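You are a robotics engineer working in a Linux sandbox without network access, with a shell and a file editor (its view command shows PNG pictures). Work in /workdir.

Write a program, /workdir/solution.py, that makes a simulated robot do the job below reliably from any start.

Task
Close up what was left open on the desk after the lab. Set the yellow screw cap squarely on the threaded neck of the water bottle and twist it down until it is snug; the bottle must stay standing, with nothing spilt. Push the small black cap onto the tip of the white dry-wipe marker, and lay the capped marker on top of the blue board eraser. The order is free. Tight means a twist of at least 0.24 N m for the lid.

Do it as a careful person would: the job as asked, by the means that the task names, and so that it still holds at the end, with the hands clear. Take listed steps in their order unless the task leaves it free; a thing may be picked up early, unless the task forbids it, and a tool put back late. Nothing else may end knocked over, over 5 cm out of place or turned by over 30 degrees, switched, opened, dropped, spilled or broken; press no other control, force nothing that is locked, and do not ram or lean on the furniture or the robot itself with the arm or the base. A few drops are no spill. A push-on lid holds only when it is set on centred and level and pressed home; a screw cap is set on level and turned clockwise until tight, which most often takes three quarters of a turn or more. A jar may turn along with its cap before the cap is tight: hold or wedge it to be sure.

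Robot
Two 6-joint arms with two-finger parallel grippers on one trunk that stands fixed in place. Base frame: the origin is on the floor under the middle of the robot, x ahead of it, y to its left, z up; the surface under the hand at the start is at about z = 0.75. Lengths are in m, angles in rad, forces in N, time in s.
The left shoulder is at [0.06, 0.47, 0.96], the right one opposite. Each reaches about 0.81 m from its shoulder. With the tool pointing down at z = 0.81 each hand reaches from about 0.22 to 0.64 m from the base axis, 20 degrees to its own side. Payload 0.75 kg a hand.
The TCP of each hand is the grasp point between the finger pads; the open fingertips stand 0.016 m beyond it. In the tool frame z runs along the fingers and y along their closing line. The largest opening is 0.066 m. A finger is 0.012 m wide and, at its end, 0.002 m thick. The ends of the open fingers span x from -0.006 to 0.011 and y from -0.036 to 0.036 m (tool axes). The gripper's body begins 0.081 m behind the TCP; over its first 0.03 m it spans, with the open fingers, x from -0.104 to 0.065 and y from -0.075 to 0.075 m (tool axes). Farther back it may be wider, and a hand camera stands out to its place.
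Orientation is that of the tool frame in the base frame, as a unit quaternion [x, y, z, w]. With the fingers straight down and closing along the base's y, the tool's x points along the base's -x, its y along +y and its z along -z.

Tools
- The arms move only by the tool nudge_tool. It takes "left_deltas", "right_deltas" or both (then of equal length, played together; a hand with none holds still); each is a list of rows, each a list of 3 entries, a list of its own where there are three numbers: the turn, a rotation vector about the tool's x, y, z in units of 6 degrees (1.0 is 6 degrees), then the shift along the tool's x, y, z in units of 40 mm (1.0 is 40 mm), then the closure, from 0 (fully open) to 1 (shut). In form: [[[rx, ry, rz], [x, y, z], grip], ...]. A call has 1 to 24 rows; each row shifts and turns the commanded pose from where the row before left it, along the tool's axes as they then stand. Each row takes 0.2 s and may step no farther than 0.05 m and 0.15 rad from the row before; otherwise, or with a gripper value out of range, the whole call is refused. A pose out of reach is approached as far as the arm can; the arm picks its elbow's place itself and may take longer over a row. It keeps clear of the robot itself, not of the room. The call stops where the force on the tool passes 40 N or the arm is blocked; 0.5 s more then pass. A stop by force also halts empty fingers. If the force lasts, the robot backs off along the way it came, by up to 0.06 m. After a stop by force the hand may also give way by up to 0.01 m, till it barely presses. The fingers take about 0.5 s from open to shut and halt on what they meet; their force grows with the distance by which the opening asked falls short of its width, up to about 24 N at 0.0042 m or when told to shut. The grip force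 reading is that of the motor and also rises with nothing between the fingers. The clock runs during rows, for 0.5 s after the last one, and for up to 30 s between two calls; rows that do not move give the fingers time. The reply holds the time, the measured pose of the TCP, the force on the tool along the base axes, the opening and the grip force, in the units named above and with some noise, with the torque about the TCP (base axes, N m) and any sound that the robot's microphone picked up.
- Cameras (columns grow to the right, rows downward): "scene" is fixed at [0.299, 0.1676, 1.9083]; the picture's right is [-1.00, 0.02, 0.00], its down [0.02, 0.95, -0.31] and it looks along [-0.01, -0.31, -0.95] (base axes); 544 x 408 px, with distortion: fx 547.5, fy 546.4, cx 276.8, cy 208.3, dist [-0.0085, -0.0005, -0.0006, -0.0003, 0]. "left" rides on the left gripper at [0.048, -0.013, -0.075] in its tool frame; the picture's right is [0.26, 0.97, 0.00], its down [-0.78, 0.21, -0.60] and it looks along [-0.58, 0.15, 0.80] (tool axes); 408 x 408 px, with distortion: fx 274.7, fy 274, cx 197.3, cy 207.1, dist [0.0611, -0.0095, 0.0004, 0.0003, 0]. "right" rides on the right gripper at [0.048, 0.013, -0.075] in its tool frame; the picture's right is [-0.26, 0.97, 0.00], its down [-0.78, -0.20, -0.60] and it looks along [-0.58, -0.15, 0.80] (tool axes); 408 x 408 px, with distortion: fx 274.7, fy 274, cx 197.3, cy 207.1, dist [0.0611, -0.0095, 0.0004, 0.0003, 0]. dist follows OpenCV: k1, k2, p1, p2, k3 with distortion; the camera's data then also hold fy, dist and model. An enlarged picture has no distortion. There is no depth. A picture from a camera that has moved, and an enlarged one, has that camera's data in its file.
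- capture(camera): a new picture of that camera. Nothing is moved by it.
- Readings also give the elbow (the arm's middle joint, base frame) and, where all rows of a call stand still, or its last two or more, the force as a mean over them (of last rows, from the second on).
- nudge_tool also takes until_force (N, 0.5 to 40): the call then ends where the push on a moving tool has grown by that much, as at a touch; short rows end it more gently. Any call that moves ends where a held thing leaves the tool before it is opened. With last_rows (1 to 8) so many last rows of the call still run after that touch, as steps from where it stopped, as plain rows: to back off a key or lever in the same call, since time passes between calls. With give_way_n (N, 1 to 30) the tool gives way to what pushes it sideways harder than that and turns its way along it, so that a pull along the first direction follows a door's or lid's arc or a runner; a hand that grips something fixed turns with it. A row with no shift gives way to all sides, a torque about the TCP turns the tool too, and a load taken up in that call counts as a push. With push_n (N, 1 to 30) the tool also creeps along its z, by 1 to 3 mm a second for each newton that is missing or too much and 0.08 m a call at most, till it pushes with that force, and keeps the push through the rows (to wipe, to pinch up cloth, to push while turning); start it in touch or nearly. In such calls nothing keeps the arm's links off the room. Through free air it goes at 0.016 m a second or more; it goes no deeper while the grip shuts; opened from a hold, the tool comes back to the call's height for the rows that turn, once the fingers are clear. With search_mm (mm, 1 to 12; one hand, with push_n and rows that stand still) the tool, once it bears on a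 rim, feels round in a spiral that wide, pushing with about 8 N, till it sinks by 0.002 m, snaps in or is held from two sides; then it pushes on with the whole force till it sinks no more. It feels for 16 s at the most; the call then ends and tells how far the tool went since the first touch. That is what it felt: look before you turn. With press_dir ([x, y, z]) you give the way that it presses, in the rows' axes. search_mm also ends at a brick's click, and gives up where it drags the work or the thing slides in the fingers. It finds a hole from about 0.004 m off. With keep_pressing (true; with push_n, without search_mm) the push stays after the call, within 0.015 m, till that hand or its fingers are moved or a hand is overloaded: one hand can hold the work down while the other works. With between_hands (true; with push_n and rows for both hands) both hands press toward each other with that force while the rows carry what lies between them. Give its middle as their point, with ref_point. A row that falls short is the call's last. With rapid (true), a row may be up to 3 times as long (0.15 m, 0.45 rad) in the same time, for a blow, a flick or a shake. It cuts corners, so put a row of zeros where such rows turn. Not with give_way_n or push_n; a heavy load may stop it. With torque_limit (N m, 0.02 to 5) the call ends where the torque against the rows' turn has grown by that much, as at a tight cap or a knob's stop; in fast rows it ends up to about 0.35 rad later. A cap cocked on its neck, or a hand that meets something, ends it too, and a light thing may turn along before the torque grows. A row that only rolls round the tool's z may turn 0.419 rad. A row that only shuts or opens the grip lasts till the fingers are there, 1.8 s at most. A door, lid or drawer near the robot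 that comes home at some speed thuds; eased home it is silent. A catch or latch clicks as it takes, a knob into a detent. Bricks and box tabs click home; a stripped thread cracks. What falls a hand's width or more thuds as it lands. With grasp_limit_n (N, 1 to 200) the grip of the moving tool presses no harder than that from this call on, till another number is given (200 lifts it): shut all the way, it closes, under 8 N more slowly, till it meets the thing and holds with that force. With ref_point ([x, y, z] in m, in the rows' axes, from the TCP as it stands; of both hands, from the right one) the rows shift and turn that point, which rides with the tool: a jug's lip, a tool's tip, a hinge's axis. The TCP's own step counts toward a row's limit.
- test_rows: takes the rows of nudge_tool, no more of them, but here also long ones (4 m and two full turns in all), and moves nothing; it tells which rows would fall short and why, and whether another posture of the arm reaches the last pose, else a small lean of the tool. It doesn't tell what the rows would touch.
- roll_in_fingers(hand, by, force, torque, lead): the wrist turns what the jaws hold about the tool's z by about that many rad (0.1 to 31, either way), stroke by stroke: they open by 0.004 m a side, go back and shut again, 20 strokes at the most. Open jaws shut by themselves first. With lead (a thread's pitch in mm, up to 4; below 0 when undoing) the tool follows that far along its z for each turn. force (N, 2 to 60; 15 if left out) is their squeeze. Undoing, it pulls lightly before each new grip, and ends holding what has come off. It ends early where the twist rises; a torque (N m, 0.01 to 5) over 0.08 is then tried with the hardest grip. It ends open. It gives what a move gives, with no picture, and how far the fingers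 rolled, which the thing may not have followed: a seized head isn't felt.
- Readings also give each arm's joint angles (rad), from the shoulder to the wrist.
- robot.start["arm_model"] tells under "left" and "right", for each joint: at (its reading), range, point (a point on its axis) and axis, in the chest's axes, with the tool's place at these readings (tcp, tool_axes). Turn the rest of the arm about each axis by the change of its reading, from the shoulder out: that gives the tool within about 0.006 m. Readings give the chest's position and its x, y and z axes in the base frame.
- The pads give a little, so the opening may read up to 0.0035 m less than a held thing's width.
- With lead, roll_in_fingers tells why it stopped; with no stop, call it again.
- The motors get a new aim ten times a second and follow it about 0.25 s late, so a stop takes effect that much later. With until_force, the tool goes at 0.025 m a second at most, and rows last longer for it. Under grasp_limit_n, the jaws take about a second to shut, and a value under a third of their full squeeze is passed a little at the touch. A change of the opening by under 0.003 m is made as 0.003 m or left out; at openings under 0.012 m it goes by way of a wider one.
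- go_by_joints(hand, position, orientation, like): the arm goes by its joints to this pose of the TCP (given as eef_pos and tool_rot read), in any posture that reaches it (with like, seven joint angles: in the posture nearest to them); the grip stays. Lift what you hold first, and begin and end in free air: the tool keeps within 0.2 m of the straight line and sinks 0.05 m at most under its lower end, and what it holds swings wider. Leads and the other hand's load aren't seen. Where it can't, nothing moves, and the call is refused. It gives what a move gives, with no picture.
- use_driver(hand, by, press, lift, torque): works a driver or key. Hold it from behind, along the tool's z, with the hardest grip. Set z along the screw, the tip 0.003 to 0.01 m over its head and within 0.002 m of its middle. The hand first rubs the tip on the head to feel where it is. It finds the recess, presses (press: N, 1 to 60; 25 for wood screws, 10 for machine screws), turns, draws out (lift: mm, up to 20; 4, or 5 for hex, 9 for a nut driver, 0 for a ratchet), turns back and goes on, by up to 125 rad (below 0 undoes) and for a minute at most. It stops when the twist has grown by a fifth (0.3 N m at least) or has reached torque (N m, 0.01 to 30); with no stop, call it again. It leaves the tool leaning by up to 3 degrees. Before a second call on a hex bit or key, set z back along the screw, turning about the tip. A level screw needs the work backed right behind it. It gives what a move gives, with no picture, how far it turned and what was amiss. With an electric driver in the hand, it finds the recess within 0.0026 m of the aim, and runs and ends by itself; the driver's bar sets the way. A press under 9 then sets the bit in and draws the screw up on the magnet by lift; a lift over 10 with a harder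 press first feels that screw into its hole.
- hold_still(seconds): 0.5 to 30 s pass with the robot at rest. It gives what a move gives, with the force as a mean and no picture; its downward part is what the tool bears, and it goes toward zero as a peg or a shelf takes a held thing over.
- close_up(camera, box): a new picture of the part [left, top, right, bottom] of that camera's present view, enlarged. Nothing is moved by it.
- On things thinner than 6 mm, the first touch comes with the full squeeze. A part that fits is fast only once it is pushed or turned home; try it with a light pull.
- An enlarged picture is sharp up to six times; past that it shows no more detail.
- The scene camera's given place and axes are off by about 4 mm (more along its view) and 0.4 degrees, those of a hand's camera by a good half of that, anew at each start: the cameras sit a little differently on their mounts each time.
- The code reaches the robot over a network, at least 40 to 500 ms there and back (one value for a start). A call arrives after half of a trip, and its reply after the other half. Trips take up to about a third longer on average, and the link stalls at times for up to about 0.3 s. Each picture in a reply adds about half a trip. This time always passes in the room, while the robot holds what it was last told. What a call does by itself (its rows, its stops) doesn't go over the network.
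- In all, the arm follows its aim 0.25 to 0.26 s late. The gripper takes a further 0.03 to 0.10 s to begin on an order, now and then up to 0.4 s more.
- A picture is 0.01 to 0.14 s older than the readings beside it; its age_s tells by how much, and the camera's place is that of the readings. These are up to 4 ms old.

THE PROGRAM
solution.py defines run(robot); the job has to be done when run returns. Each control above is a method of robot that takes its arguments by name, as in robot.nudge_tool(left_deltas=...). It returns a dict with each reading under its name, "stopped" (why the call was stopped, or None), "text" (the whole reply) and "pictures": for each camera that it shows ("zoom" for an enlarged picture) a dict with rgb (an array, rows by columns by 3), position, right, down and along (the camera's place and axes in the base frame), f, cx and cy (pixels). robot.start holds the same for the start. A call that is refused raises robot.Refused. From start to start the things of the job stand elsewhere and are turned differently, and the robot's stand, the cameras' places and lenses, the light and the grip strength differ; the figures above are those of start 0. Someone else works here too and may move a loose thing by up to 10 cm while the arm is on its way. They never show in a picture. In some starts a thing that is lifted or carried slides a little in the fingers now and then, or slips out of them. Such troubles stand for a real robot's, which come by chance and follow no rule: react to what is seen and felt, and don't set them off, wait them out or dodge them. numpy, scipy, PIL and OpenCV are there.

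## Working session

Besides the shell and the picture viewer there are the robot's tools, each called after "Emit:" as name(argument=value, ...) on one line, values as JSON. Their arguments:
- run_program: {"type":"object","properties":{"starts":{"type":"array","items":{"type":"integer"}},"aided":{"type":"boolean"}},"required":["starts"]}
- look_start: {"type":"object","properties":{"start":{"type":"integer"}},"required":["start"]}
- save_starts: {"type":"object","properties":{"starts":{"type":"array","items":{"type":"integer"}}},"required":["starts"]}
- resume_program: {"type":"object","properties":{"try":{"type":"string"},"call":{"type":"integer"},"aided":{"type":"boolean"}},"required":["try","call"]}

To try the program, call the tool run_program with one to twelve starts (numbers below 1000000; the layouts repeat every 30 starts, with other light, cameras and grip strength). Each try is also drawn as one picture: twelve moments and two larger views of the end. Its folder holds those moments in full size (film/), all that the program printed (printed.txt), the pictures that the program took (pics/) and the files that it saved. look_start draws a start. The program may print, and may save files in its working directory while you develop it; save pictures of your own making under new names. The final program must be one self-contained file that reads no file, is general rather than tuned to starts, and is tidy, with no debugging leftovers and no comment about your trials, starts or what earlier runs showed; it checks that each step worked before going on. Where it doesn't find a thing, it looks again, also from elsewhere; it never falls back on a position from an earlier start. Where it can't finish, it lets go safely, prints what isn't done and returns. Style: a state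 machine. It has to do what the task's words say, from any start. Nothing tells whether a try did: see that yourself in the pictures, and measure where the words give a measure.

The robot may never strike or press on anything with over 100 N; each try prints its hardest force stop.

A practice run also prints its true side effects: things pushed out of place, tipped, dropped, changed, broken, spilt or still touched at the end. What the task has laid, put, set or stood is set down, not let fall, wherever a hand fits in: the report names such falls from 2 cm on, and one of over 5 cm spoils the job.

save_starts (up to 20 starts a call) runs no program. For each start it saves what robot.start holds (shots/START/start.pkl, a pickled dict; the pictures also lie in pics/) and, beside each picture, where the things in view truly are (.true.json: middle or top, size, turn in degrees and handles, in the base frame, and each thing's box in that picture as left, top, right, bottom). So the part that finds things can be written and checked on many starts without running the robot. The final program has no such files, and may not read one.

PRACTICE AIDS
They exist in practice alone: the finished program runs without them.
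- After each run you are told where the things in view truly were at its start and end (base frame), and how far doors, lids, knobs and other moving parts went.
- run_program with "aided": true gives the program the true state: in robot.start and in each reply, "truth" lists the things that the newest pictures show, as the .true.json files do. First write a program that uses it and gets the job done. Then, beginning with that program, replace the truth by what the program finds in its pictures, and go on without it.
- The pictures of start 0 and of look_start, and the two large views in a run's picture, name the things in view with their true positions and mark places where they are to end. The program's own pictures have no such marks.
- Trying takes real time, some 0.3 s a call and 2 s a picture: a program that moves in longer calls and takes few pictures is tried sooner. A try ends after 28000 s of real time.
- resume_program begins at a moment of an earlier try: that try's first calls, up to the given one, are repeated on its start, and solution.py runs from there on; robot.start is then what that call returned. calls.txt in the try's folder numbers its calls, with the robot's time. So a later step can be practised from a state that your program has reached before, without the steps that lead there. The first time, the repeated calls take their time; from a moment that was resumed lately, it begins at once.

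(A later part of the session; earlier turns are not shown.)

```bash
cd /workdir; cat src/g_states.py
```

```text
# ------------------------------------------------------------- state machine

LID_HOLD, CAP_HOLD, NECK_HOLD = top_hold(3 * MM), top_hold(12 * MM), top_hold(0.187)
TURNING_HOLD = top_hold(LID_SEAT + 3 * MM)
PRESS_HOLD, PRESS_OPENING = top_hold(CAPPED_MARKER.length), 8 * MM
STEADY_HOLD = hold(98 * DEG, 0.152, 2 * MM)
LEVEL_ANGLES = (90, 75, 105, 65, 115, 57, 123, -90, -75, -105, -65, -115, -57, -123)
SideHolds = namedtuple("SideHolds", "level raising lowering")
MARKER_HOLDS = SideHolds(side_holds(MARKER, LEVEL_ANGLES, (0.062, 0.04)),
                         side_holds(MARKER, (-135, -130, -125), (0.046,)), side_holds(MARKER, (125, 130, 135), (0.058,)))
SIDE_HOLDS = {MARKER: MARKER_HOLDS, CAPPED_MARKER: MARKER_HOLDS} | {
    shape: SideHolds(side_holds(shape, LEVEL_ANGLES, (shape.length / 2,)),
                     side_holds(shape, (-135, -130, -140), (height,)),
                     side_holds(shape, (-45, -50, -40), (shape.length - height,)))
    for shape, height in ((CAP, 0.02), (LID, 0.0095))}
CLIP_OVERHANG = 0.015
BETWEEN_HANDS = np.array([0.38, -0.14])
WRIST_UNWOUND, WRIST_WOUND = -2.7, 2.8
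SNUG, TIGHT = 0.3, 0.48
MOST_SETBACKS, MOST_STEPS = 16, 200


def first_possible(options):
    for state, planner in options:
        plan = planner()
        if plan:
            return state, plan
    return None


class Job(Hands):
    """Each state does one step and gives the next state; `decide` picks it from what is known."""

    def __init__(self, robot):
        super().__init__(robot)
        self.plan = self.home = self.clip = None
        self.capped = self.tight = self.inspected = False
        self.turned, self.setbacks = 0.0, 0

    def step(self, state):
        try:
            return state()
        except (Setback, self.robot.Refused) as trouble:
            print(f"{state.__name__}: {trouble}")
            self.setbacks += 1
            for arm in (self.right, self.left):
                if isinstance(trouble, self.robot.Refused):
                    arm.reset_command()
            if state == self.finish:
                return None
            return self.recover if self.setbacks <= MOST_SETBACKS else self.finish

    # What is done, and what can be done next

    def marker_is_laid(self):
        if not self.capped or self.marker.pose is None or self.eraser.pose is None or self.marker.upright:
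            return False
        x, y, z = np.abs(self.eraser.pose.local(self.marker.middle))
        return x < 0.035 and y < 0.015 and z > ERASER.length

    def bottle_is_home(self):
        return self.bottle.pose is not None and np.linalg.norm(self.bottle.pose.p - self.home.p) < 0.04

    def left_to_do(self):
        parts = {"the marker's cap is not pressed home": self.capped,
                 "the marker does not lie on the eraser": self.marker_is_laid(),
                 "the bottle's cap is not tight": self.tight,
                 "the bottle is not back in its place": self.home is None or self.bottle_is_home()}
        return [text for text, done in parts.items() if not done]

    def within_reach(self, spots):
        return [spot for spot in spots if 0.3 < np.linalg.norm(flat(spot - self.right.shoulder)) < 0.53]

    def cap_grasps(self):
        return self.room.grasps(self.right, self.cap, [CAP_HOLD],
                                allowed=lambda tool: self.clip is None or abs(tool.R[:, 1] @ self.clip) < 0.55)

    def closing_over(self, base, held, heights, roll=0.0):
        """The best closing line for holding a cap over its base, the wrist rolled about so far; or None."""
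        arm, options = self.right, []
        for tool in tools_for(base.pose.moved(UP * heights[0]), held):
            with self.room.supposing(base, None):
                spare = min(self.room.clearance(arm, raised(tool, h - heights[0]), 0.048) for h in heights)
            if spare >= 0:
                options.append((min(spare, 0.015) - 0.01 * abs(joints_for(arm.shoulder, tool)[5] - roll), tool))
        return max(options, key=lambda option: option[0])[1].R[:, 1] if options else None

    def closing_over_marker(self):
        return self.closing_over(self.marker, CAP_HOLD, (CAP_SEAT, NIB_TOP + 0.03))

    def closing_over_bottle(self):
        return self.closing_over(self.bottle, LID_HOLD, (LID_SEAT, NECK_TOP + 0.03), WRIST_UNWOUND)

    def cap_is_free(self):
        return self.cap.pose is None or bool(self.cap_grasps())

    def lid_is_free(self):
        return self.lid.pose is None or bool(self.room.grasps(self.right, self.lid, [LID_HOLD]))

    def lid_can_be_freed(self):
        with self.room.supposing(self.bottle, None):
            return self.lid_is_free() or not self.lid.upright

    def can_be_capped(self):
        return self.closing_over_marker() is not None and self.cap_is_free()

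    def plan_standing(self, thing, then):
        grasps = self.room.grasps(self.right, thing, SIDE_HOLDS[thing.shape].raising) if thing.lies else []
        spots = self.within_reach(self.room.spots(thing, 0.05, 0.12, thing.middle)) if grasps else []
        return self.room.transfer(self.right, thing, grasps, [standing(spot) for spot in spots[:60:2]], then=then)

    def laying_grasps(self, thing):
        holds = SIDE_HOLDS[thing.shape]
        return self.room.grasps(self.right, thing, holds.level if thing.lies else holds.lowering)

    def plan_laying(self, thing, then):
        spots = self.within_reach(self.room.spots(thing, 0.07, 0.12, thing.middle))
        goals = [lying(thing.shape, spot, a) for spot in spots[:42:3] for a in np.arange(0, 2 * np.pi, np.pi / 8)]
        return self.room.transfer(self.right, thing, self.laying_grasps(thing), goals, then=then)

    def standing_step(self, thing, then):
        """Stands a thing on its foot, or first lays it where and how that can be done."""
        def stand():
            return self.plan_standing(thing, then)

        return first_possible([(self.stand_up, stand), (self.lay_down, lambda: self.plan_laying(thing, stand))])

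    def places_on_eraser(self):
        """Poses along the eraser's top: in its middle, or aside and rolled so that the hand leans that way.

        The cap's clip stands out over the end, for a marker that lies on its clip may roll off later.
        """
        eraser = self.eraser.pose
        poses = [lying(CAPPED_MARKER, eraser.p + CLIP_OVERHANG * along, azimuth(along), DESK_Z + ERASER.length)
                 for along in (eraser.R[:, 0], -eraser.R[:, 0])]
        return [pose @ Pose([side * aside * MM, 0, 0], rot_z(-side * roll * DEG))
                for aside, roll in ((0, 0), (4, 0), (7, 0), (7, 8), (7, 15), (7, 22), (9, 26))
                for pose in poses for side in ((1, -1) if aside else (1,))]

    def eraser_is_free(self):
        for goal in self.places_on_eraser():
            if any(self.room.ease(self.right, self.marker, held, tool, self.eraser) is not None
                   for held in MARKER_HOLDS.level for tool in tools_for(goal, held)):
                with self.room.supposing(self.marker, goal):
                    if self.lid_can_be_freed():
                        return True
        return False

    def plan_onto_eraser(self):
        return self.room.transfer(self.right, self.marker, self.laying_grasps(self.marker), self.places_on_eraser(),
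                                  self.eraser, self.lid_can_be_freed)

    def plan_bottle(self, spots, then=None):
        bottle = self.bottle
        return self.room.transfer(self.right, bottle, self.room.grasps(self.right, bottle, [NECK_HOLD]),
                                  [standing(spot) for spot in spots], then=then)

    def steadying_grasp(self):
        """A hold of the left hand on the bottle that lets the right hand fetch and turn the screw cap."""
        room, found = self.room, None
        room.other_arm = None
        for grasp in room.grasps(self.left, self.bottle, [STEADY_HOLD])[:3]:
            if min(room.clearance(self.left, backed(grasp.tool, d), FULL_OPENING) for d in (0.07, 0.1)) > 0:
                room.mind(self.left, grasp.tool)
                if self.lid_is_free() and self.closing_over_bottle() is not None:
                    found = grasp
                    break
        room.mind(self.left, self.left.pose)
        return found

    def marker_step(self):
        """The next state of the marker's job with its plan, or None where there is no room for it."""
        if self.cap.pose is not None and not self.cap.upright:
            return self.standing_step(self.cap, self.cap_is_free)
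        with self.room.supposing(self.marker, None):
            if not (self.eraser_is_free() if self.capped else self.cap_is_free()):
                return None
        if self.capped:
            return first_possible([(self.lay_on_eraser, self.plan_onto_eraser),
                                   (self.lay_down, lambda: self.plan_laying(self.marker, self.plan_onto_eraser))])
        if self.marker.upright and self.can_be_capped():
            return self.press_cap if self.cap.pose is None else self.set_cap_on, None
        return self.standing_step(self.marker, self.can_be_capped)

    def bottle_step(self):
        """The next state of the bottle's job with its plan, or None."""
        if self.tight:
            spots = [self.home.p + d * heading(a) for d in (0, 0.015, 0.03) for a in np.arange(6 if d else 1)]
            return first_possible([(self.shift_bottle, lambda: self.plan_bottle(spots))])
        spots = self.room.spots(self.bottle, 0.05, 0.06, BETWEEN_HANDS)
        if self.lid.pose is not None and not self.lid.upright:
            return self.righting_lid() or self.room_making_step(self.righting_lid)
        return first_possible([(self.steady_bottle, self.steadying_grasp),
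                               (self.shift_bottle, lambda: self.plan_bottle(spots[:120], self.steadying_grasp))])

    def righting_lid(self):
        return self.standing_step(self.lid, self.lid_is_free)

    def room_making_step(self, then=None):
        """Sets the bottle aside where it is in the way of another step, by default the marker's."""
        spots = self.room.spots(self.bottle, 0.05, 0.06, self.bottle.middle)
        return first_possible([(self.shift_bottle, lambda: self.plan_bottle(spots[:200:4], then or self.marker_step))])

    # States

    def start(self):
        self.left.move(LEFT_ASIDE, 0.04)
        self.travel(self.right, RIGHT_ASIDE)
        self.map_desk()
        return self.survey

    def survey(self):
        self.look_around()
        self.capped &= self.marker.shape is CAPPED_MARKER
        self.tight &= self.bottle.shape is CLOSED_BOTTLE
        self.clip = None
        self.inspected = True
        return self.decide

    def decide(self):
        if not self.left_to_do():
            return self.finish if self.inspected else self.survey
        missing, planners = self.missing(), []
        if not self.marker_is_laid() and not {self.marker, self.cap, self.eraser} & set(missing):
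            planners = [self.marker_step] + [self.room_making_step] * (self.bottle not in missing)
        if not {self.bottle, self.lid} & set(missing) and not (self.tight and self.bottle_is_home()):
            planners.insert(1 if self.capped and not self.tight else len(planners), self.bottle_step)
        self.room.mind(self.left, self.left.pose)
        for planner in planners:
            self.room.patience = 1500
            step = planner()
            if step:
                self.inspected, (state, self.plan) = False, step
                return state
        raise Setback(f"the {missing[0].name} was not found" if missing else "there is no room to go on")

    def carry_out(self):
        thing, grasp, goal, tool, support = self.plan
        self.take(thing, grasp)
        self.put(goal, tool.R[:, 1], support)

    def lay_down(self):
        self.carry_out()
        self.examine(self.plan.thing)
        return self.decide

    def stand_up(self):
        self.carry_out()
        self.examine(self.plan.thing)
        return self.decide

    def set_cap_on(self):
        arm, marker = self.right, self.marker
        self.clip = clip_direction(self.examine(self.cap), self.cap.pose)
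        closing, grasps, arm.heard = self.closing_over_marker(), self.cap_grasps(), ""
        if not grasps:
            return self.decide
        self.take(self.cap, grasps[0])
        if self.grip_width > 2 * CAP.radius + 0.3 * MM:
            raise Setback("the fingers hold the marker cap by its clip")
        self.mate(marker, closing, NIB_TOP, NOSE_TOP)
        arm.dip(self.height_over(marker) - CAP_SEAT + MM)
        arm.bear(tool_for(marker.pose, self.held, closing), 0)
        marker.shape = CAPPED_MARKER
        self.let_go()
        return self.press_cap

    def press_cap(self):
        """Presses on the cap's top with the fingertips, harder and harder until it snaps home."""
        arm, marker = self.right, self.marker
        if np.linalg.norm(flat(arm.pose.p - marker.pose.p)) > 0.015:
            self.travel(arm, backed(tool_for(marker.pose, PRESS_HOLD, self.closing_over_marker())))
        self.sight(marker)
        arm.grip(PRESS_OPENING)
        tool = tool_for(marker.pose, PRESS_HOLD, arm.pose.R[:, 1])
        arm.hover(tool, 4 * MM, 0.7 * MM)
        arm.dip(arm.pose.p[2] - tool.p[2] + MM)
        for push in range(3, 34, 3):
            arm.bear(tool, push)
            self.capped = "snap" in arm.heard
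            if self.capped or arm.pose.p[2] < tool.p[2] - 6 * MM:
                break
        for share in (0.5, 0):
            arm.bear(tool, share * push)
        arm.move(raised(tool, 0.03), 0.008)
        arm.grip(FULL_OPENING)
        self.sight(marker)
        if not self.capped:
            raise Setback("the marker cap did not snap home")
        return self.decide

    def lay_on_eraser(self):
        self.carry_out()
        self.sight(self.marker, self.eraser, 0.014)
        return self.decide

    def shift_bottle(self):
        bottle, grasp, goal, tool, _ = self.plan
        self.home = self.home or bottle.pose
        self.take(bottle, grasp)
        self.watch_bottle()
        self.carry_low(raised(tool_for(goal, self.held, tool.R[:, 1]), lift_for(BOTTLE)))
        self.put(goal, tool.R[:, 1])
        self.sight(bottle)
        return self.decide

    def steady_bottle(self):
        arm, grasp = self.left, self.plan
        self.examine(self.bottle)
        self.home = self.home or self.bottle.pose
        for distance, height in ((0.1, 0.08), (0.1, 0), (BACK_OFF, 0)):
            tool = tool_for(self.bottle.pose, grasp.held, grasp.tool.R[:, 1])
            self.travel(arm, raised(backed(tool, distance), height))
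            arm.look()
        if not arm.sightings:
            raise Setback("the left hand's camera did not find the desk")
        self.sight(self.bottle)
        self.close_on(arm, self.bottle, grasp)
        self.sight(self.bottle)
        self.room.mind(arm, arm.pose)
        return self.set_lid_on if self.bottle.shape is BOTTLE else self.grip_lid

    def set_lid_on(self):
        closing, grasps = self.closing_over_bottle(), self.room.grasps(self.right, self.lid, [LID_HOLD])
        if closing is None or not grasps:
            raise Setback("there is no room to set the screw cap on")
        self.take(self.lid, grasps[0])
        self.mate(self.bottle, closing, NECK_TOP, NECK_TOP)
        self.bottle.shape, self.turned, self.carried = CLOSED_BOTTLE, 0.0, None
        return self.screw_lid

    def grip_lid(self):
        """Takes the screw cap on the bottle anew, with the wrist turned back."""
        arm, bottle, closing = self.right, self.bottle, self.closing_over_bottle()
        if closing is None:
            raise Setback("there is no room to turn the screw cap")
        grasp = Grasp(TURNING_HOLD, tool_for(bottle.pose, TURNING_HOLD, closing), 0)
        arm.grip(opening_for(LID, LID_HOLD))
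        self.travel(arm, backed(grasp.tool))
        self.sight(bottle)
        self.close_on(arm, bottle, grasp)
        self.held, self.grip_width = centred(arm.pose.inverse() @ bottle.pose.moved(UP * LID_SEAT)), arm.opening
        return self.screw_lid

    def turn_lid(self, angle, push=0):
        """Turns the screw cap clockwise about the bottle's axis."""
        arm = self.right
        closing = rot_z(-angle - arm.command[5] + arm.q[5]) @ arm.pose.R[:, 1]
        arm.bear(tool_for(self.bottle.pose.moved(UP * LID_SEAT), self.held, closing), push)
        self.turned += angle
        if not self.still_holds():
            raise Setback("the fingers have lost the screw cap")

    def screw_lid(self):
        """Turns in wide steps while the cap runs down and in small ones as the twist rises."""
        arm, last, twist, snug_since = self.right, 0.0, 0.0, None
        while twist < TIGHT and (snug_since is None or self.turned < snug_since + 60 * DEG):
            if arm.q[5] > WRIST_WOUND:
                self.release_lid()
                return self.grip_lid
            if self.turned > 720 * DEG:
                return self.lift_lid_off
            self.turn_lid(2.5 * DEG if twist > 0.15 or last > 0.2 else 10 * DEG, 3 if self.turned < 50 * DEG else 0)
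            last, twist = arm.twist, (last + arm.twist) / 2
            snug_since = (snug_since or self.turned) if twist > SNUG else None
        if self.turned < 120 * DEG and self.height_over(self.bottle) > LID_SEAT + 2.5 * MM:
            return self.lift_lid_off
        self.tight = True
        arm.relax()
        self.release_bottle()
        self.release_lid()
        self.sight(self.bottle)
        self.park_left()
        return self.decide

    def lift_lid_off(self):
        """Turns a screw cap back that jams or does not take the thread, and lifts it for a new try."""
        arm = self.right
        while self.turned > 0 and arm.q[5] > WRIST_UNWOUND:
            self.turn_lid(-10 * DEG)
        self.bottle.shape, self.carried = BOTTLE, self.lid
        arm.move(raised(arm.pose, 0.025), 0.005)
        raise Setback("the screw cap did not run down its thread")

    def release_lid(self):
        self.right.relax()
        self.right.grip(opening_for(LID, LID_HOLD))
        self.right.move(backed(self.right.pose), 0.01)

    def release_bottle(self):
        arm = self.left
        if arm.closure > 0:
            arm.relax()
            arm.grip(FULL_OPENING)
            arm.move(backed(arm.pose, 0.06), 0.01)

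    def park_left(self):
        if np.linalg.norm(self.left.pose.p - LEFT_ASIDE.p) > 0.05:
            self.travel(self.left, LEFT_ASIDE)

    def clear_hands(self):
        """Sets down what the right hand still holds, and lets go with both hands."""
        arm = self.right
        if self.carried and self.still_holds():
            self.put_back()
        elif arm.closure == 1:
            self.carried, arm.weight = None, 0.0
            arm.relax()
            arm.grip(min(arm.opening + 0.016, FULL_OPENING))
            arm.move(backed(arm.pose, 0.03), 0.01)
        self.release_bottle()
        self.park_left()

    def recover(self):
        self.clear_hands()
        return self.survey if self.desk.wood.any() else self.start

    def finish(self):
        for text in self.left_to_do():
            print("Not done:", text)
        self.clear_hands()
        self.travel(self.right, LOOKOUTS[0][0])
        return None


def run(robot):
    job = Job(robot)
    state = job.start
    for _ in range(MOST_STEPS):
        state = job.step(state)
        if state is None:
            return
    job.step(job.finish)
```

```bash
cd /workdir; cat src/f_job.py
```

```text
# -------------------------------------------------------------------- skills

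RIGHT_ASIDE = Pose([0.3, -0.6, 1.2], pointing(-30 * DEG))
LEFT_ASIDE = Pose([0.2, 0.3, 1.15], pointing(0))
LOOKOUTS = [[Pose(p, pointing(yaw * DEG, lean * DEG)) for *p, yaw, lean in poses] for poses in (
    [(0.27, -0.33, 1.12, 20, -15), (0.42, -0.34, 1.09, 120, -15), (0.38, -0.22, 1.08, 45, -8),
     (0.25, -0.18, 1.12, -40, -15)],
    [(0.24, -0.38, 1.17, 60, -10), (0.33, -0.4, 1.15, 0, -10), (0.43, -0.2, 1.06, -30, -10),
     (0.33, -0.14, 1.08, -90, -15)])]
BOTTLE_WEIGHT = 4.0
ANY_SLIDE = np.r_[2 * MM, 0.7 * MM, 2 * MM, 0.01, 0.06, 0.01]
SLIDE_ACROSS = np.r_[3 * MM, 3 * MM, [1e-5] * 4]
SLIDE_DOWN = np.r_[0.3 * MM, 0.3 * MM, 20 * MM, [1e-5] * 3]


def centred(held):
    """The hold after the closing fingers have drawn the thing into their middle."""
    axis, spot = unit(held.axis * [1, 0, 1]), held.local(PADS)[2]
    return Pose((held.p + spot * held.axis) * [1, 0, 1] - spot * axis, frame(axis, [0, 1, 0]))


class Hands:
    """Looking at things, taking them and setting them down."""

    def __init__(self, robot):
        self.robot, self.desk = robot, DeskMap()
        self.right, self.left = Arm(robot, "right", self.desk), Arm(robot, "left", self.desk)
        self.bottle = Thing("bottle", BOTTLE, 0.06)
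        self.eraser = Thing("eraser", ERASER, 0.2)
        self.lid = Thing("screw cap", LID, 0.25)
        self.marker = Thing("marker", MARKER, 0.3)
        self.cap = Thing("marker cap", CAP, 0.45)
        self.room = Room([self.bottle, self.eraser, self.lid, self.marker, self.cap])
        self.views = []
        self.carried = self.held = self.first_held = self.grip_width = self.taken_from = None

    def map_desk(self):
        """Takes the desk's grain from enlarged pictures of the scene camera."""
        whole = View(self.robot.start["pictures"]["scene"])
        corners = whole.project([[x, y, DESK_Z] for x, y in (
            (0.17, -0.17), (0.51, 0.15), (0.78, -0.12), (0.5, -0.45), (0.17, -0.5))])
        size = np.array(whole.size)
        low, high, tile = np.maximum(corners.min(0), 0), np.minimum(corners.max(0), size), size / 3
        lefts, tops = (np.clip(np.linspace(a, b - t, int(np.ceil((b - a) / (t - 8)))), 0, s - t)
                       for a, b, t, s in zip(low, high, tile, size))
        for left in lefts:
            for top in tops:
                box = [int(v) for v in (left, top, left + tile[0], top + tile[1])]
                self.desk.add(View(self.robot.close_up(camera="scene", box=box)["pictures"]["zoom"]))

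    def look_around(self):
        """Finds all things from above, from further places if one is missing."""
        self.views = []
        for lookouts in LOOKOUTS:
            for lookout in lookouts:
                self.travel(self.right, lookout)
                self.right.grip(FULL_OPENING)
                self.views.append(self.right.look())
            self.find_things()
            if not self.missing():
                break
        views = [without(view, self.room.placed()) for view in self.views]
        self.room.find_platform(views)
        self.room.map_bare_desk(views)

    def find_things(self):
        bottle, marker, views = self.bottle, self.marker, self.views
        bottle.find(views, CLOSED_BOTTLE)
        if bottle.pose is None or coverage(views, is_yellow, bottle.pose.place(turned((6, 216)))) < 0.6:
            bottle.find(views, BOTTLE)
        views = [without(view, [] if bottle.pose is None else [bottle]) for view in views]
        self.eraser.find(views)
        marker.find(views, MARKER, CAPPED_MARKER)
        if marker.pose is not None:
            marker.shape = CAPPED_MARKER if darkness(views, marker.pose, 0.107) > 0.65 else MARKER
        for loose, is_off in ((self.lid, bottle.shape is BOTTLE), (self.cap, marker.shape is MARKER)):
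            if is_off:
                loose.find(views)
            else:
                loose.pose = None

    def missing(self):
        put_on = {self.lid: self.bottle.shape is CLOSED_BOTTLE, self.cap: self.marker.shape is CAPPED_MARKER}
        return [thing for thing in self.room.things if thing.pose is None and not put_on.get(thing)]

    def load(self):
        """Points on what the right hand carries, in its tool frame."""
        return self.held.place(self.carried.shape.points) if self.carried else None

    def way(self, arm, goal, level=False):
        other, load = (self.left, self.load()) if arm is self.right else (self.right, None)
        self.room.mind(other, other.pose)
        legs = self.room.route(arm, arm.pose, goal, arm.opening, load, level=level)
        if legs is None:
            raise Setback(f"no clear way for the {arm.side} arm")
        return legs

    def travel(self, arm, goal):
        for leg in self.way(arm, goal):
            arm.follow([arm.joints(pose) for pose in leg])

    def carry_low(self, goal):
        """Carries the bottle just clear of the desk, in short steps, watching whether it slides down."""
        arm, height = self.right, DESK_Z + lift_for(BOTTLE)
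        stops = [arm.pose] + [pose for leg in self.way(arm, goal, level=True) for pose in leg]
        steps = [first.toward(second, share) for first, second in zip(stops, stops[1:]) for share in (0.5, 1)]
        for step in steps:
            arm.follow([arm.joints(raised(step, height - (step @ self.held).p[2]))])
            self.watch_bottle()
            arm.weight = np.clip(arm.weight + 0.2 * (height - (arm.pose @ self.held).p[2]) / MM, 0.1, 10)

    def watch_bottle(self):
        if not self.sight_in_hand() or self.held.p[2] > self.first_held.p[2] + 4 * MM:
            raise Setback("the bottle slides in the fingers")

    def close_view(self, shape, pose, margin):
        points = pose.place(np.vstack([part.body for part in shape.parts]))
        middle = (points.min(0) + points.max(0)) / 2
        return self.right.look(middle, 2 * (np.linalg.norm(points - middle, axis=1).max() + margin))

    def sight(self, thing, support=None, search=8 * MM):
        """Measures where a thing stands, close to where it is thought to be; gives the picture."""
        self.right.look()
        view = self.unblocked(self.close_view(thing.shape, thing.pose, search + 4 * MM), thing, support)
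        fit = fit_resting([view], thing.shape, thing.pose, search)
        lacks_band = (thing is self.marker and not thing.upright and shows_band(view, fit.pose)
                      and band_contrast([view], fit.pose) < 0.25)
        if not fit.holds(0.18, 0.33) or lacks_band:
            raise Setback(f"the {thing.name} is not where it was")
        thing.pose = fit.pose
        return view

    def unblocked(self, view, thing, support):
        """The right camera's view, with the load and the things marked that stand in front of this one."""
        view = self.room.unblocked(view, thing, support)
        if self.carried:
            view.hide((view.pose @ self.right.camera.inverse()).place(self.load()), int(1 + view.K[0, 0] / 120))
        return view

    def go_to_see(self, thing, stops, support=None):
        """Goes to that tool pose of those given which shows a thing best and nearest; tells whether any shows it."""
        arm, options = self.right, []
        for stop in stops:
            if self.room.clearance(arm, stop, arm.opening, self.load()) > 8 * MM:
                view = self.unblocked(arm.preview(stop), thing, support)
                share, distance = thing.share_in(view), np.linalg.norm(thing.middle - view.pose.p)
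                if share > 0.35:
                    options.append((min(share, 0.8) - 2 * distance - 0.08 * effort(arm, arm.pose, stop), stop))
        if options:
            self.travel(arm, max(options, key=lambda option: option[0])[1])
        return bool(options)

    def examine(self, thing, support=None):
        """Goes to a place above a thing and looks whether it stands as it should."""
        top = flat(thing.middle) + thing.pose.place(thing.shape.points)[:, 2].max() * UP
        self.go_to_see(thing, [Pose(top + height * UP - 0.04 * heading(yaw), pointing(yaw))
                               for height in (0.07, 0.15, 0.25) for yaw in np.arange(0, 2 * np.pi, np.pi / 6)], support)
        return self.sight(thing, support)

    def still_holds(self):
        return abs(self.right.opening - self.grip_width) < 4 * MM

    def check_hold(self):
        if not self.still_holds():
            raise Setback(f"the {self.carried.name} has slipped out of the fingers")

    def sight_in_hand(self, spread=None):
        """Measures how the carried thing sits in the fingers; tells whether it could be made out."""
        self.check_hold()
        if spread is None:
            spread = SLIDE_DOWN if self.carried is self.bottle else ANY_SLIDE
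        shape, held, tool = self.carried.shape, self.held, self.right.pose
        view = self.close_view(shape, tool @ held, 8 * MM)

        def pose_of(x):
            return tool @ Pose(PADS + x[:3], turn(x[3:])) @ Pose(held.p - PADS, held.R)

        fit = fit_outline([view], shape.parts, pose_of, spread, 6 * MM)
        if fit.holds(0.25, 0.5):
            self.held = tool.inverse() @ fit.pose
        return fit.holds(0.25, 0.5)

    def close_on(self, arm, thing, grasp, limit=200):
        """Brings the open fingers the last way around a thing and shuts them."""
        tool = tool_for(thing.pose, grasp.held, grasp.tool.R[:, 1])
        arm.move(backed(tool, 4 * MM), 0.01)
        arm.settle(tool, 0.7 * MM)
        arm.grip(0, limit)
        if not -6 * MM < arm.opening - width_in(thing.shape, grasp.held) < 4 * MM:
            raise Setback(f"the fingers did not close on the {thing.name} as expected")

    def seize(self, thing, grasp, support=None):
        """Takes hold of a thing with the right hand, looking at it on the way."""
        arm, opening = self.right, opening_for(thing.shape, grasp.held)
        for distance in (0.1, BACK_OFF):
            stop = backed(tool_for(thing.pose, grasp.held, grasp.tool.R[:, 1]), distance)
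            if distance == BACK_OFF or self.room.clearance(arm, stop, opening) > 4 * MM:
                arm.grip(opening)
                self.travel(arm, stop)
                self.sight(thing, support)
        self.close_on(arm, thing, grasp)
        self.carried, self.held, self.grip_width = thing, centred(arm.pose.inverse() @ thing.pose), arm.opening
        self.taken_from, thing.pose = thing.pose, None

    def take(self, thing, grasp, support=None):
        arm = self.right
        self.seize(thing, grasp, support)
        if thing is self.bottle:
            self.sight_in_hand(SLIDE_ACROSS)
            arm.weight = BOTTLE_WEIGHT
        self.first_held = self.held
        arm.move(raised(arm.pose, lift_for(thing.shape)), 0.01)
        self.sight_in_hand()

    def let_go(self):
        """Opens the fingers and draws them back."""
        arm, shape = self.right, self.carried.shape
        self.carried, arm.weight = None, 0.0
        arm.grip(opening_for(shape, self.held))
        arm.move(backed(arm.pose), 0.01)

    def put(self, goal, closing, support=None):
        """Carries the thing to a goal pose, on the desk or on a support, and sets it down there."""
        arm, thing, lift = self.right, self.carried, lift_for(self.carried.shape)
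        if support is not None:
            on_support, over = support.pose.inverse() @ goal, tool_for(goal, self.held, closing)
            aside = np.linspace(-0.1, 0.1, 5)
            if self.go_to_see(support, [over.moved([x, y, z]) for x in aside for y in aside for z in (lift, 0.1)]):
                self.sight(support)
            goal = support.pose @ on_support
        self.travel(arm, raised(tool_for(goal, self.held, closing), lift))
        arm.look()
        self.sight_in_hand()
        tool = tool_for(goal, self.held, closing)
        if self.room.clearance(arm, tool, arm.opening, None, support, arm.joints(tool)) < -4 * MM:
            raise Setback(f"the {thing.name} has slid too far in the fingers")
        arm.hover(tool, 4 * MM, 0.8 * MM, self.held.p if goal.axis[2] > 0.9 else PADS)
        for _ in range(3):
            if arm.pose.p[2] > tool.p[2] - MM:
                arm.dip(arm.pose.p[2] - tool.p[2] + 2 * MM)
        self.check_hold()
        thing.pose = Pose(goal.p + flat((arm.pose @ self.held).p - goal.p), goal.R)
        self.let_go()

    def put_back(self):
        """Sets the carried thing down where it was taken, or at the nearest place where the hand can."""
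        arm, thing, origin = self.right, self.carried, self.taken_from
        if thing is self.bottle:
            return self.put(standing((arm.pose @ self.held).p), arm.pose.R[:, 1])
        goals = [origin]
        for spot in self.room.spots(thing, thing.shape.length / 2 + 0.02, 0, arm.pose.p)[:40:2]:
            goals += ([lying(thing.shape, spot, a) for a in np.arange(0, 2 * np.pi, np.pi / 4)]
                      if thing is self.marker else [Pose(origin.p + flat(spot - origin.p), origin.R)])
        for goal in goals:
            tools = [tool for tool in tools_for(goal, self.held) if self.room.ease(arm, thing, self.held, tool) is not None]
            if tools:
                return self.put(goal, min(tools, key=lambda tool: effort(arm, arm.pose, tool)).R[:, 1])
        self.put(origin, arm.pose.R[:, 1])

    def height_over(self, base):
        return (self.right.pose @ self.held).p[2] - base.pose.p[2]

    def mate(self, base, closing, top, rim):
        """Lowers the carried cap over its base, again and again until it sinks past the rim."""
        arm = self.right

        def tool_at(height, aside=0.0):
            return tool_for(base.pose.moved(UP * height + aside), self.held, closing)

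        def sinks_past(height, within, aside=0.0):
            arm.hover(tool_at(height - MM, aside), 5 * MM, within, self.held.p)
            for least in (1.0, 2.5):
                arm.dip(self.height_over(base) - height + 5.5 * MM)
                self.check_hold()
                if not height - 2.5 * MM < self.height_over(base) < height - least * MM:
                    break
            return self.height_over(base) < height - 2.5 * MM

        self.travel(arm, tool_at(top + 0.03))
        self.sight(base)
        for attempt in range(4):
            arm.move(tool_at(top + 0.012), 0.006)
            if not self.sight_in_hand():
                raise Setback(f"the {self.carried.name} sits badly in the fingers")
            self.sight(base, search=4 * MM)
            if top > rim and not sinks_past(top, 0.8 * MM):
                continue
            for index in range(5):
                aside = heading(2.4 * index + attempt) * (index > 1) * (0.7 + 0.3 * attempt) * MM
                if sinks_past(rim, 0.45 * MM, aside):
                    return
        raise Setback(f"the {self.carried.name} did not go onto the {base.name}")
```

```bash
cd /workdir; cat src/d_things.py
```

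```text
# -------------------------------------------------------------------- things

def between(low, high):
    return lambda points, eye: (points[:, 2] >= low * MM - 1e-6) & (points[:, 2] <= high * MM + 1e-6)


def facing(points, eye):
    return points[:, :2] @ unit(eye[:2]) > -2 * MM


def box(x, y, low, high):
    return np.array([[a * x, b * y, z] for a in (-1, 1) for b in (-1, 1) for z in (low, high)]) * MM


class Shape:
    """A thing's bulk, as (radius, z) pairs in millimetres, and the parts whose outlines show.

    With `stretch` it is not round but drawn out along x by so much to either side.
    """

    def __init__(self, profile, parts, stretch=0):
        self.radii, self.heights = np.array(profile, float).T * MM
        self.parts, self.stretch = parts, stretch * MM
        self.radius, self.length = self.radii[0], self.heights[-1]
        levels = np.linspace(0, self.length, int(self.length / 0.012) + 2)
        self.points = np.vstack([ring(np.interp(z, self.heights, self.radii), z, 12) for z in levels])
        if stretch:
            self.points = box(stretch + profile[0][0], profile[0][0], 0, profile[-1][1])

    def gap(self, points):
        """The distance of points, in the thing's own frame, from its bulk; below 0 inside."""
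        x, y, z = np.abs(points[:, 0]), np.abs(points[:, 1]), points[:, 2]
        across = np.maximum(x - self.stretch, y) if self.stretch else np.hypot(x, y)
        return corner_gap(across - np.interp(z, self.heights, self.radii), np.maximum(-z, z - self.length))


def corner_gap(a, b):
    return np.hypot(np.maximum(a, 0), np.maximum(b, 0)) + np.minimum(np.maximum(a, b), 0)


NECK_TOP, LID_SEAT = 0.213, 0.204
NIB_TOP, NOSE_TOP, CAP_SEAT = 0.123, 0.111, 0.1
LID_BODY, CAP_BODY = turned((15.7, 0), (15.35, 11.2), (14, 12.7)), turned((9.5, 0), (9.5, 34))
COLLAR = Outline(turned((15.4, 198.2), (16, 199.2), (15.4, 200.2)), yellow_edge, 0.12, facing)
BARREL = [Outline(turned((8, 0), (8.5, 3), (8.5, 21)), white_edge, 0.15, between(0, 20)),
          Outline(turned((8.7, 20), (8.7, 83)), white_edge, 0.15, between(21, 82)),
          Border(8.7, 83, -1, black_edge, 0.2)]
NOSE = [Border(8.6, 92, 1, black_edge, 0.2), Outline(turned((8.5, 92), (8.5, 100)), white_edge, 0.15, between(93, 99)),
        Outline(turned((6, 101), (5.5, 113)), white_edge, 0.15, between(103, 112))]

LID = Shape([(15.7, 0), (15.7, 13)], [Outline(LID_BODY, yellow_edge, 0.12)])
CAP = Shape([(9.5, 0), (11, 8), (11, 34)], [Outline(CAP_BODY, black_edge, 0.12)])
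BOTTLE = Shape([(32, 0), (32, 125), (27, 147), (14, 186), (16, 199), (14, 202), (14, 213)], [COLLAR])
CLOSED_BOTTLE = Shape([(32, 0), (32, 125), (27, 147), (14, 186), (16, 199), (16, 218)],
                      [Outline(LID_BODY + LID_SEAT * UP, yellow_edge, 0.12, between(208, 220)), COLLAR])
MARKER = Shape([(8.5, 0), (8.5, 99), (5.6, 101), (5.6, 113), (2.5, 123)], BARREL + NOSE)
CAPPED_MARKER = Shape([(8.5, 0), (8.5, 99), (11, 108), (11, 134)],
                      BARREL + NOSE[:1] + [Outline(CAP_BODY + CAP_SEAT * UP, black_edge, 0.12, between(103, 135))])
ERASER = Shape([(22.5, 0), (22.5, 28)],
               [Outline(np.vstack([box(54, 21.5, 0, 25), box(51, 19, 25, 28)]), black_edge, 0.15)], 32.5)


class Thing:
    """A thing of the job; its pose has the origin in its foot and z along its axis."""

    def __init__(self, name, shape, least_merit):
        self.name, self.shape, self.least_merit = name, shape, least_merit
        self.pose = None

    def find(self, views, *shapes):
        """Takes the pose and the shape that match the views best; the pose is None if none does."""
        matches = [(self.least_merit, self.shape, None)]
        for shape in shapes or [self.shape]:
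            for score, guess in guesses(shape, views) + [(0.6, self.pose)] * (self.pose is not None):
                fit = fit_resting(views, shape, guess, 5 * MM)
                matches.append((score * fit.agreed, shape, fit.pose))
        _, self.shape, self.pose = max(matches, key=lambda match: match[0])

    def gap(self, points):
        return self.shape.gap(self.pose.local(points))

    def share_in(self, view):
        """The share of its outline that a view shows."""
        edges = np.vstack([part.edges(view, self.pose)[0] for part in self.shape.parts])
        return view.shows(self.pose.place(edges)).mean()

    @property
    def middle(self):
        return self.pose.place(UP * self.shape.length / 2)

    @property
    def upright(self):
        return self.pose.axis[2] > 0.9

    @property
    def lies(self):
        return abs(self.pose.axis[2]) < 0.9


def without(view, things):
    """The view, with these things marked as hiding what lies behind them."""
    view = copy.copy(view)
    for thing in things:
        view.hide(thing.pose.place(thing.shape.points), 2)
    return view


def standing(spot, angle=0.0):
    return Pose([spot[0], spot[1], DESK_Z], rot_z(angle))


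def lying(shape, spot, angle, level=DESK_Z):
    """The pose on its side, with the middle over `spot` and the axis toward `angle`."""
    middle = np.array([spot[0], spot[1], level + shape.radius])
    return Pose(middle - heading(angle) * shape.length / 2, frame(heading(angle), UP))


def reversed_pose(shape, pose):
    """The pose that fills the same place with the ends changed over."""
    return pose @ Pose(UP * shape.length, rot_y(np.pi))


def fit_resting(views, shape, guess, search):
    """Fits a thing that may have been shifted and turned on what it rests on."""
    middle = guess.place(UP * shape.length / 2)
    round_top = abs(guess.axis[2]) > 0.9 and not shape.stretch

    def pose_of(x):
        return Pose(middle + [x[0], x[1], 0], rot_z(x[2])) @ Pose(guess.p - middle, guess.R)

    return fit_outline(views, shape.parts, pose_of, np.array([search, search, 1e-4 if round_top else 0.1]), search)


# ------------------------------------------------------------ finding things

def is_yellow(rgb, wood):
    r, g, b = channels(rgb)
    return ((g - (r + b) / 2 - 2 * np.maximum(g - r, 0)) / (r + 20) - 0.025) / 0.06


def is_blue(rgb, wood):
    return (-redness(rgb) - 0.08) / 0.08


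def is_black(rgb, wood):
    return (0.55 - channels(rgb).max(0) / wood[0]) / 0.15


def is_white(rgb, wood):
    return (whiteness(rgb) - whiteness(wood) - 0.25) / 0.2


class Grid:
    """A grid over the part of the desk that the right hand works on."""

    CELL, ORIGIN, SIZE = 2 * MM, np.array([0.14, -0.56]), (290, 360)
    TO_METRES = np.array([[CELL, 0, ORIGIN[0]], [0, CELL, ORIGIN[1]], [0, 0, 1]])

    @classmethod
    def votes(cls, views, colour, z):
        """For each cell at this height, the share of the views that see the colour there."""
        total, weight = 0.0, 0.2
        for view in views:
            layers = np.dstack([np.clip(colour(view.rgb, view.wood), 0, 1) * ~view.hidden, ~view.hidden])
            seen = cv2.warpPerspective(layers.astype(np.float32), view.homography(z) @ cls.TO_METRES, cls.SIZE,
                                       flags=cv2.INTER_LINEAR | cv2.WARP_INVERSE_MAP)
            total, weight = total + seen[..., 0], weight + seen[..., 1]
        return total / weight

    @classmethod
    def read(cls, values, points):
        cells = np.round((np.atleast_2d(points)[:, :2] - cls.ORIGIN) / cls.CELL).astype(int)
        column, row = np.clip(cells, 0, np.array(cls.SIZE) - 1).T
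        return values[row, column]

    @classmethod
    def points(cls, z):
        """The cells' middles, row by row."""
        x, y = np.meshgrid(np.arange(cls.SIZE[0]), np.arange(cls.SIZE[1]))
        return np.stack([x.ravel(), y.ravel(), np.zeros(x.size)], -1) * cls.CELL + np.r_[cls.ORIGIN, z]

    @classmethod
    def peaks(cls, votes, length, width, hole=0, count=3):
        """The best places and angles for a patch of this size (mm); round if it has no length."""
        span = int(max(length, width) / 2 * MM / cls.CELL) + 8
        x, y = np.meshgrid(*[np.arange(-span, span + 1) * cls.CELL / MM] * 2)
        angles = np.arange(0, np.pi, np.pi / 24) if length else [0.0]
        scores = []
        for a in angles:
            u, v = np.abs(x * np.cos(a) + y * np.sin(a)), np.abs(y * np.cos(a) - x * np.sin(a))
            out = np.maximum(u - length / 2, v - width / 2) if length else np.hypot(x, y) - width / 2
            inside, around = (out < 0) & (np.hypot(x, y) >= hole / 2), (out > 4) & (out < 11)
            scores.append(cv2.filter2D(votes, -1, inside / inside.sum() - around / around.sum()))
        best, which = np.max(scores, 0), np.argmax(scores, 0)
        for _ in range(count):
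            row, column = np.unravel_index(best.argmax(), best.shape)
            if best[row, column] < 0.15:
                return
            yield best[row, column], cls.ORIGIN + cls.CELL * np.array([column, row]), angles[which[row, column]]
            cv2.circle(best, (int(column), int(row)), span, 0, -1)


def coverage(views, colour, points):
    """The share of the points' images that have the colour."""
    shares = [np.clip(colour(view.colours(points), view.wood), 0, 1)[view.shows(points)] for view in views]
    return np.concatenate(shares).sum() / max(1, sum(map(len, shares)))


def darkness(views, marker, z):
    """How much darker than its barrel a marker's side looks at this place along its axis."""
    contrasts = []
    for view in views:
        side = 7.5 * MM * unit(flat(marker.local(view.pose.p)))
        spot, barrel = (marker.place(np.outer(places, UP) + side)
                        for places in ([z - MM, z, z + MM], np.linspace(0.01, 0.078, 12)))
        if view.shows(spot).all():
            bright = np.max(lightness(view.colours(barrel))[view.shows(barrel)], initial=lightness(view.wood))
            contrasts.append(bright - lightness(view.colours(spot)).mean())
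    return np.mean(contrasts) if contrasts else 0.0


def shows_band(view, marker):
    return view.shows(marker.place(turned((8.7, 76), (8.7, 99)))).all()


def band_contrast(views, marker):
    """How well a marker's black band, with white to both sides, is where this pose has it."""
    band, *beside = (darkness(views, marker, z) for z in (0.0875, 0.079, 0.096))
    return band - max(beside)


def guesses(shape, views):
    """Poses at which the views show the colour of a thing with this shape in its size, each with a score."""
    length, width = shape.length / MM, 2 * shape.radius / MM

    def peaks(colour, height, *patch):
        return Grid.peaks(Grid.votes(views, colour, DESK_Z + height * MM), *patch)

    def upright(*sought):
        return [(score, standing(spot, angle)) for score, spot, angle in peaks(*sought)]

    if shape is ERASER:
        return upright(is_blue, 22, 106, 43)
    if shape is BOTTLE:
        return upright(is_yellow, 199, 0, 33, 25)
    if shape is CLOSED_BOTTLE:
        return upright(is_yellow, 211, 0, 32)
    if shape in (LID, CAP):
        colour = is_yellow if shape is LID else is_black
        return upright(colour, length / 2, 0, width) + [
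            (score, lying(shape, spot, angle)) for score, spot, angle in peaks(colour, width / 2, length, width)]
    found = upright(is_white, 100, 0, width) if shape is MARKER else upright(is_black, 122, 0, 19)
    for level in (DESK_Z, DESK_Z + ERASER.length):
        for score, spot, angle in peaks(is_white, (level - DESK_Z) / MM + width / 2, 83, width):
            for way in (angle, angle + np.pi):
                pose = lying(shape, spot + heading(way)[:2] * (shape.length / 2 - 0.0415), way, level)
                band = max(band_contrast(views, pose.moved(slip * MM * pose.axis)) for slip in (-4, -2, 0, 2, 4))
                found.append((score * np.clip(0.3 + band, 0.2, 1), pose))
    return found


def clip_direction(view, cap):
    """The direction in which the clip's end, which looks like the cap's top, stands out from an upright cap."""
    top, inner, outer = (np.log(view.colours(cap.place(turned(circle))) + 15)
                         for circle in ((6, 34), (10.4, 32.5), (11, 32.5)))
    unlike = sum(np.linalg.norm(colours - np.median(top, 0), axis=1) for colours in (inner, outer))
    unlike = unlike + np.roll(unlike, 1) + np.roll(unlike, -1)
    return cap.R @ ring(1, 0)[np.argmin(unlike)]
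```

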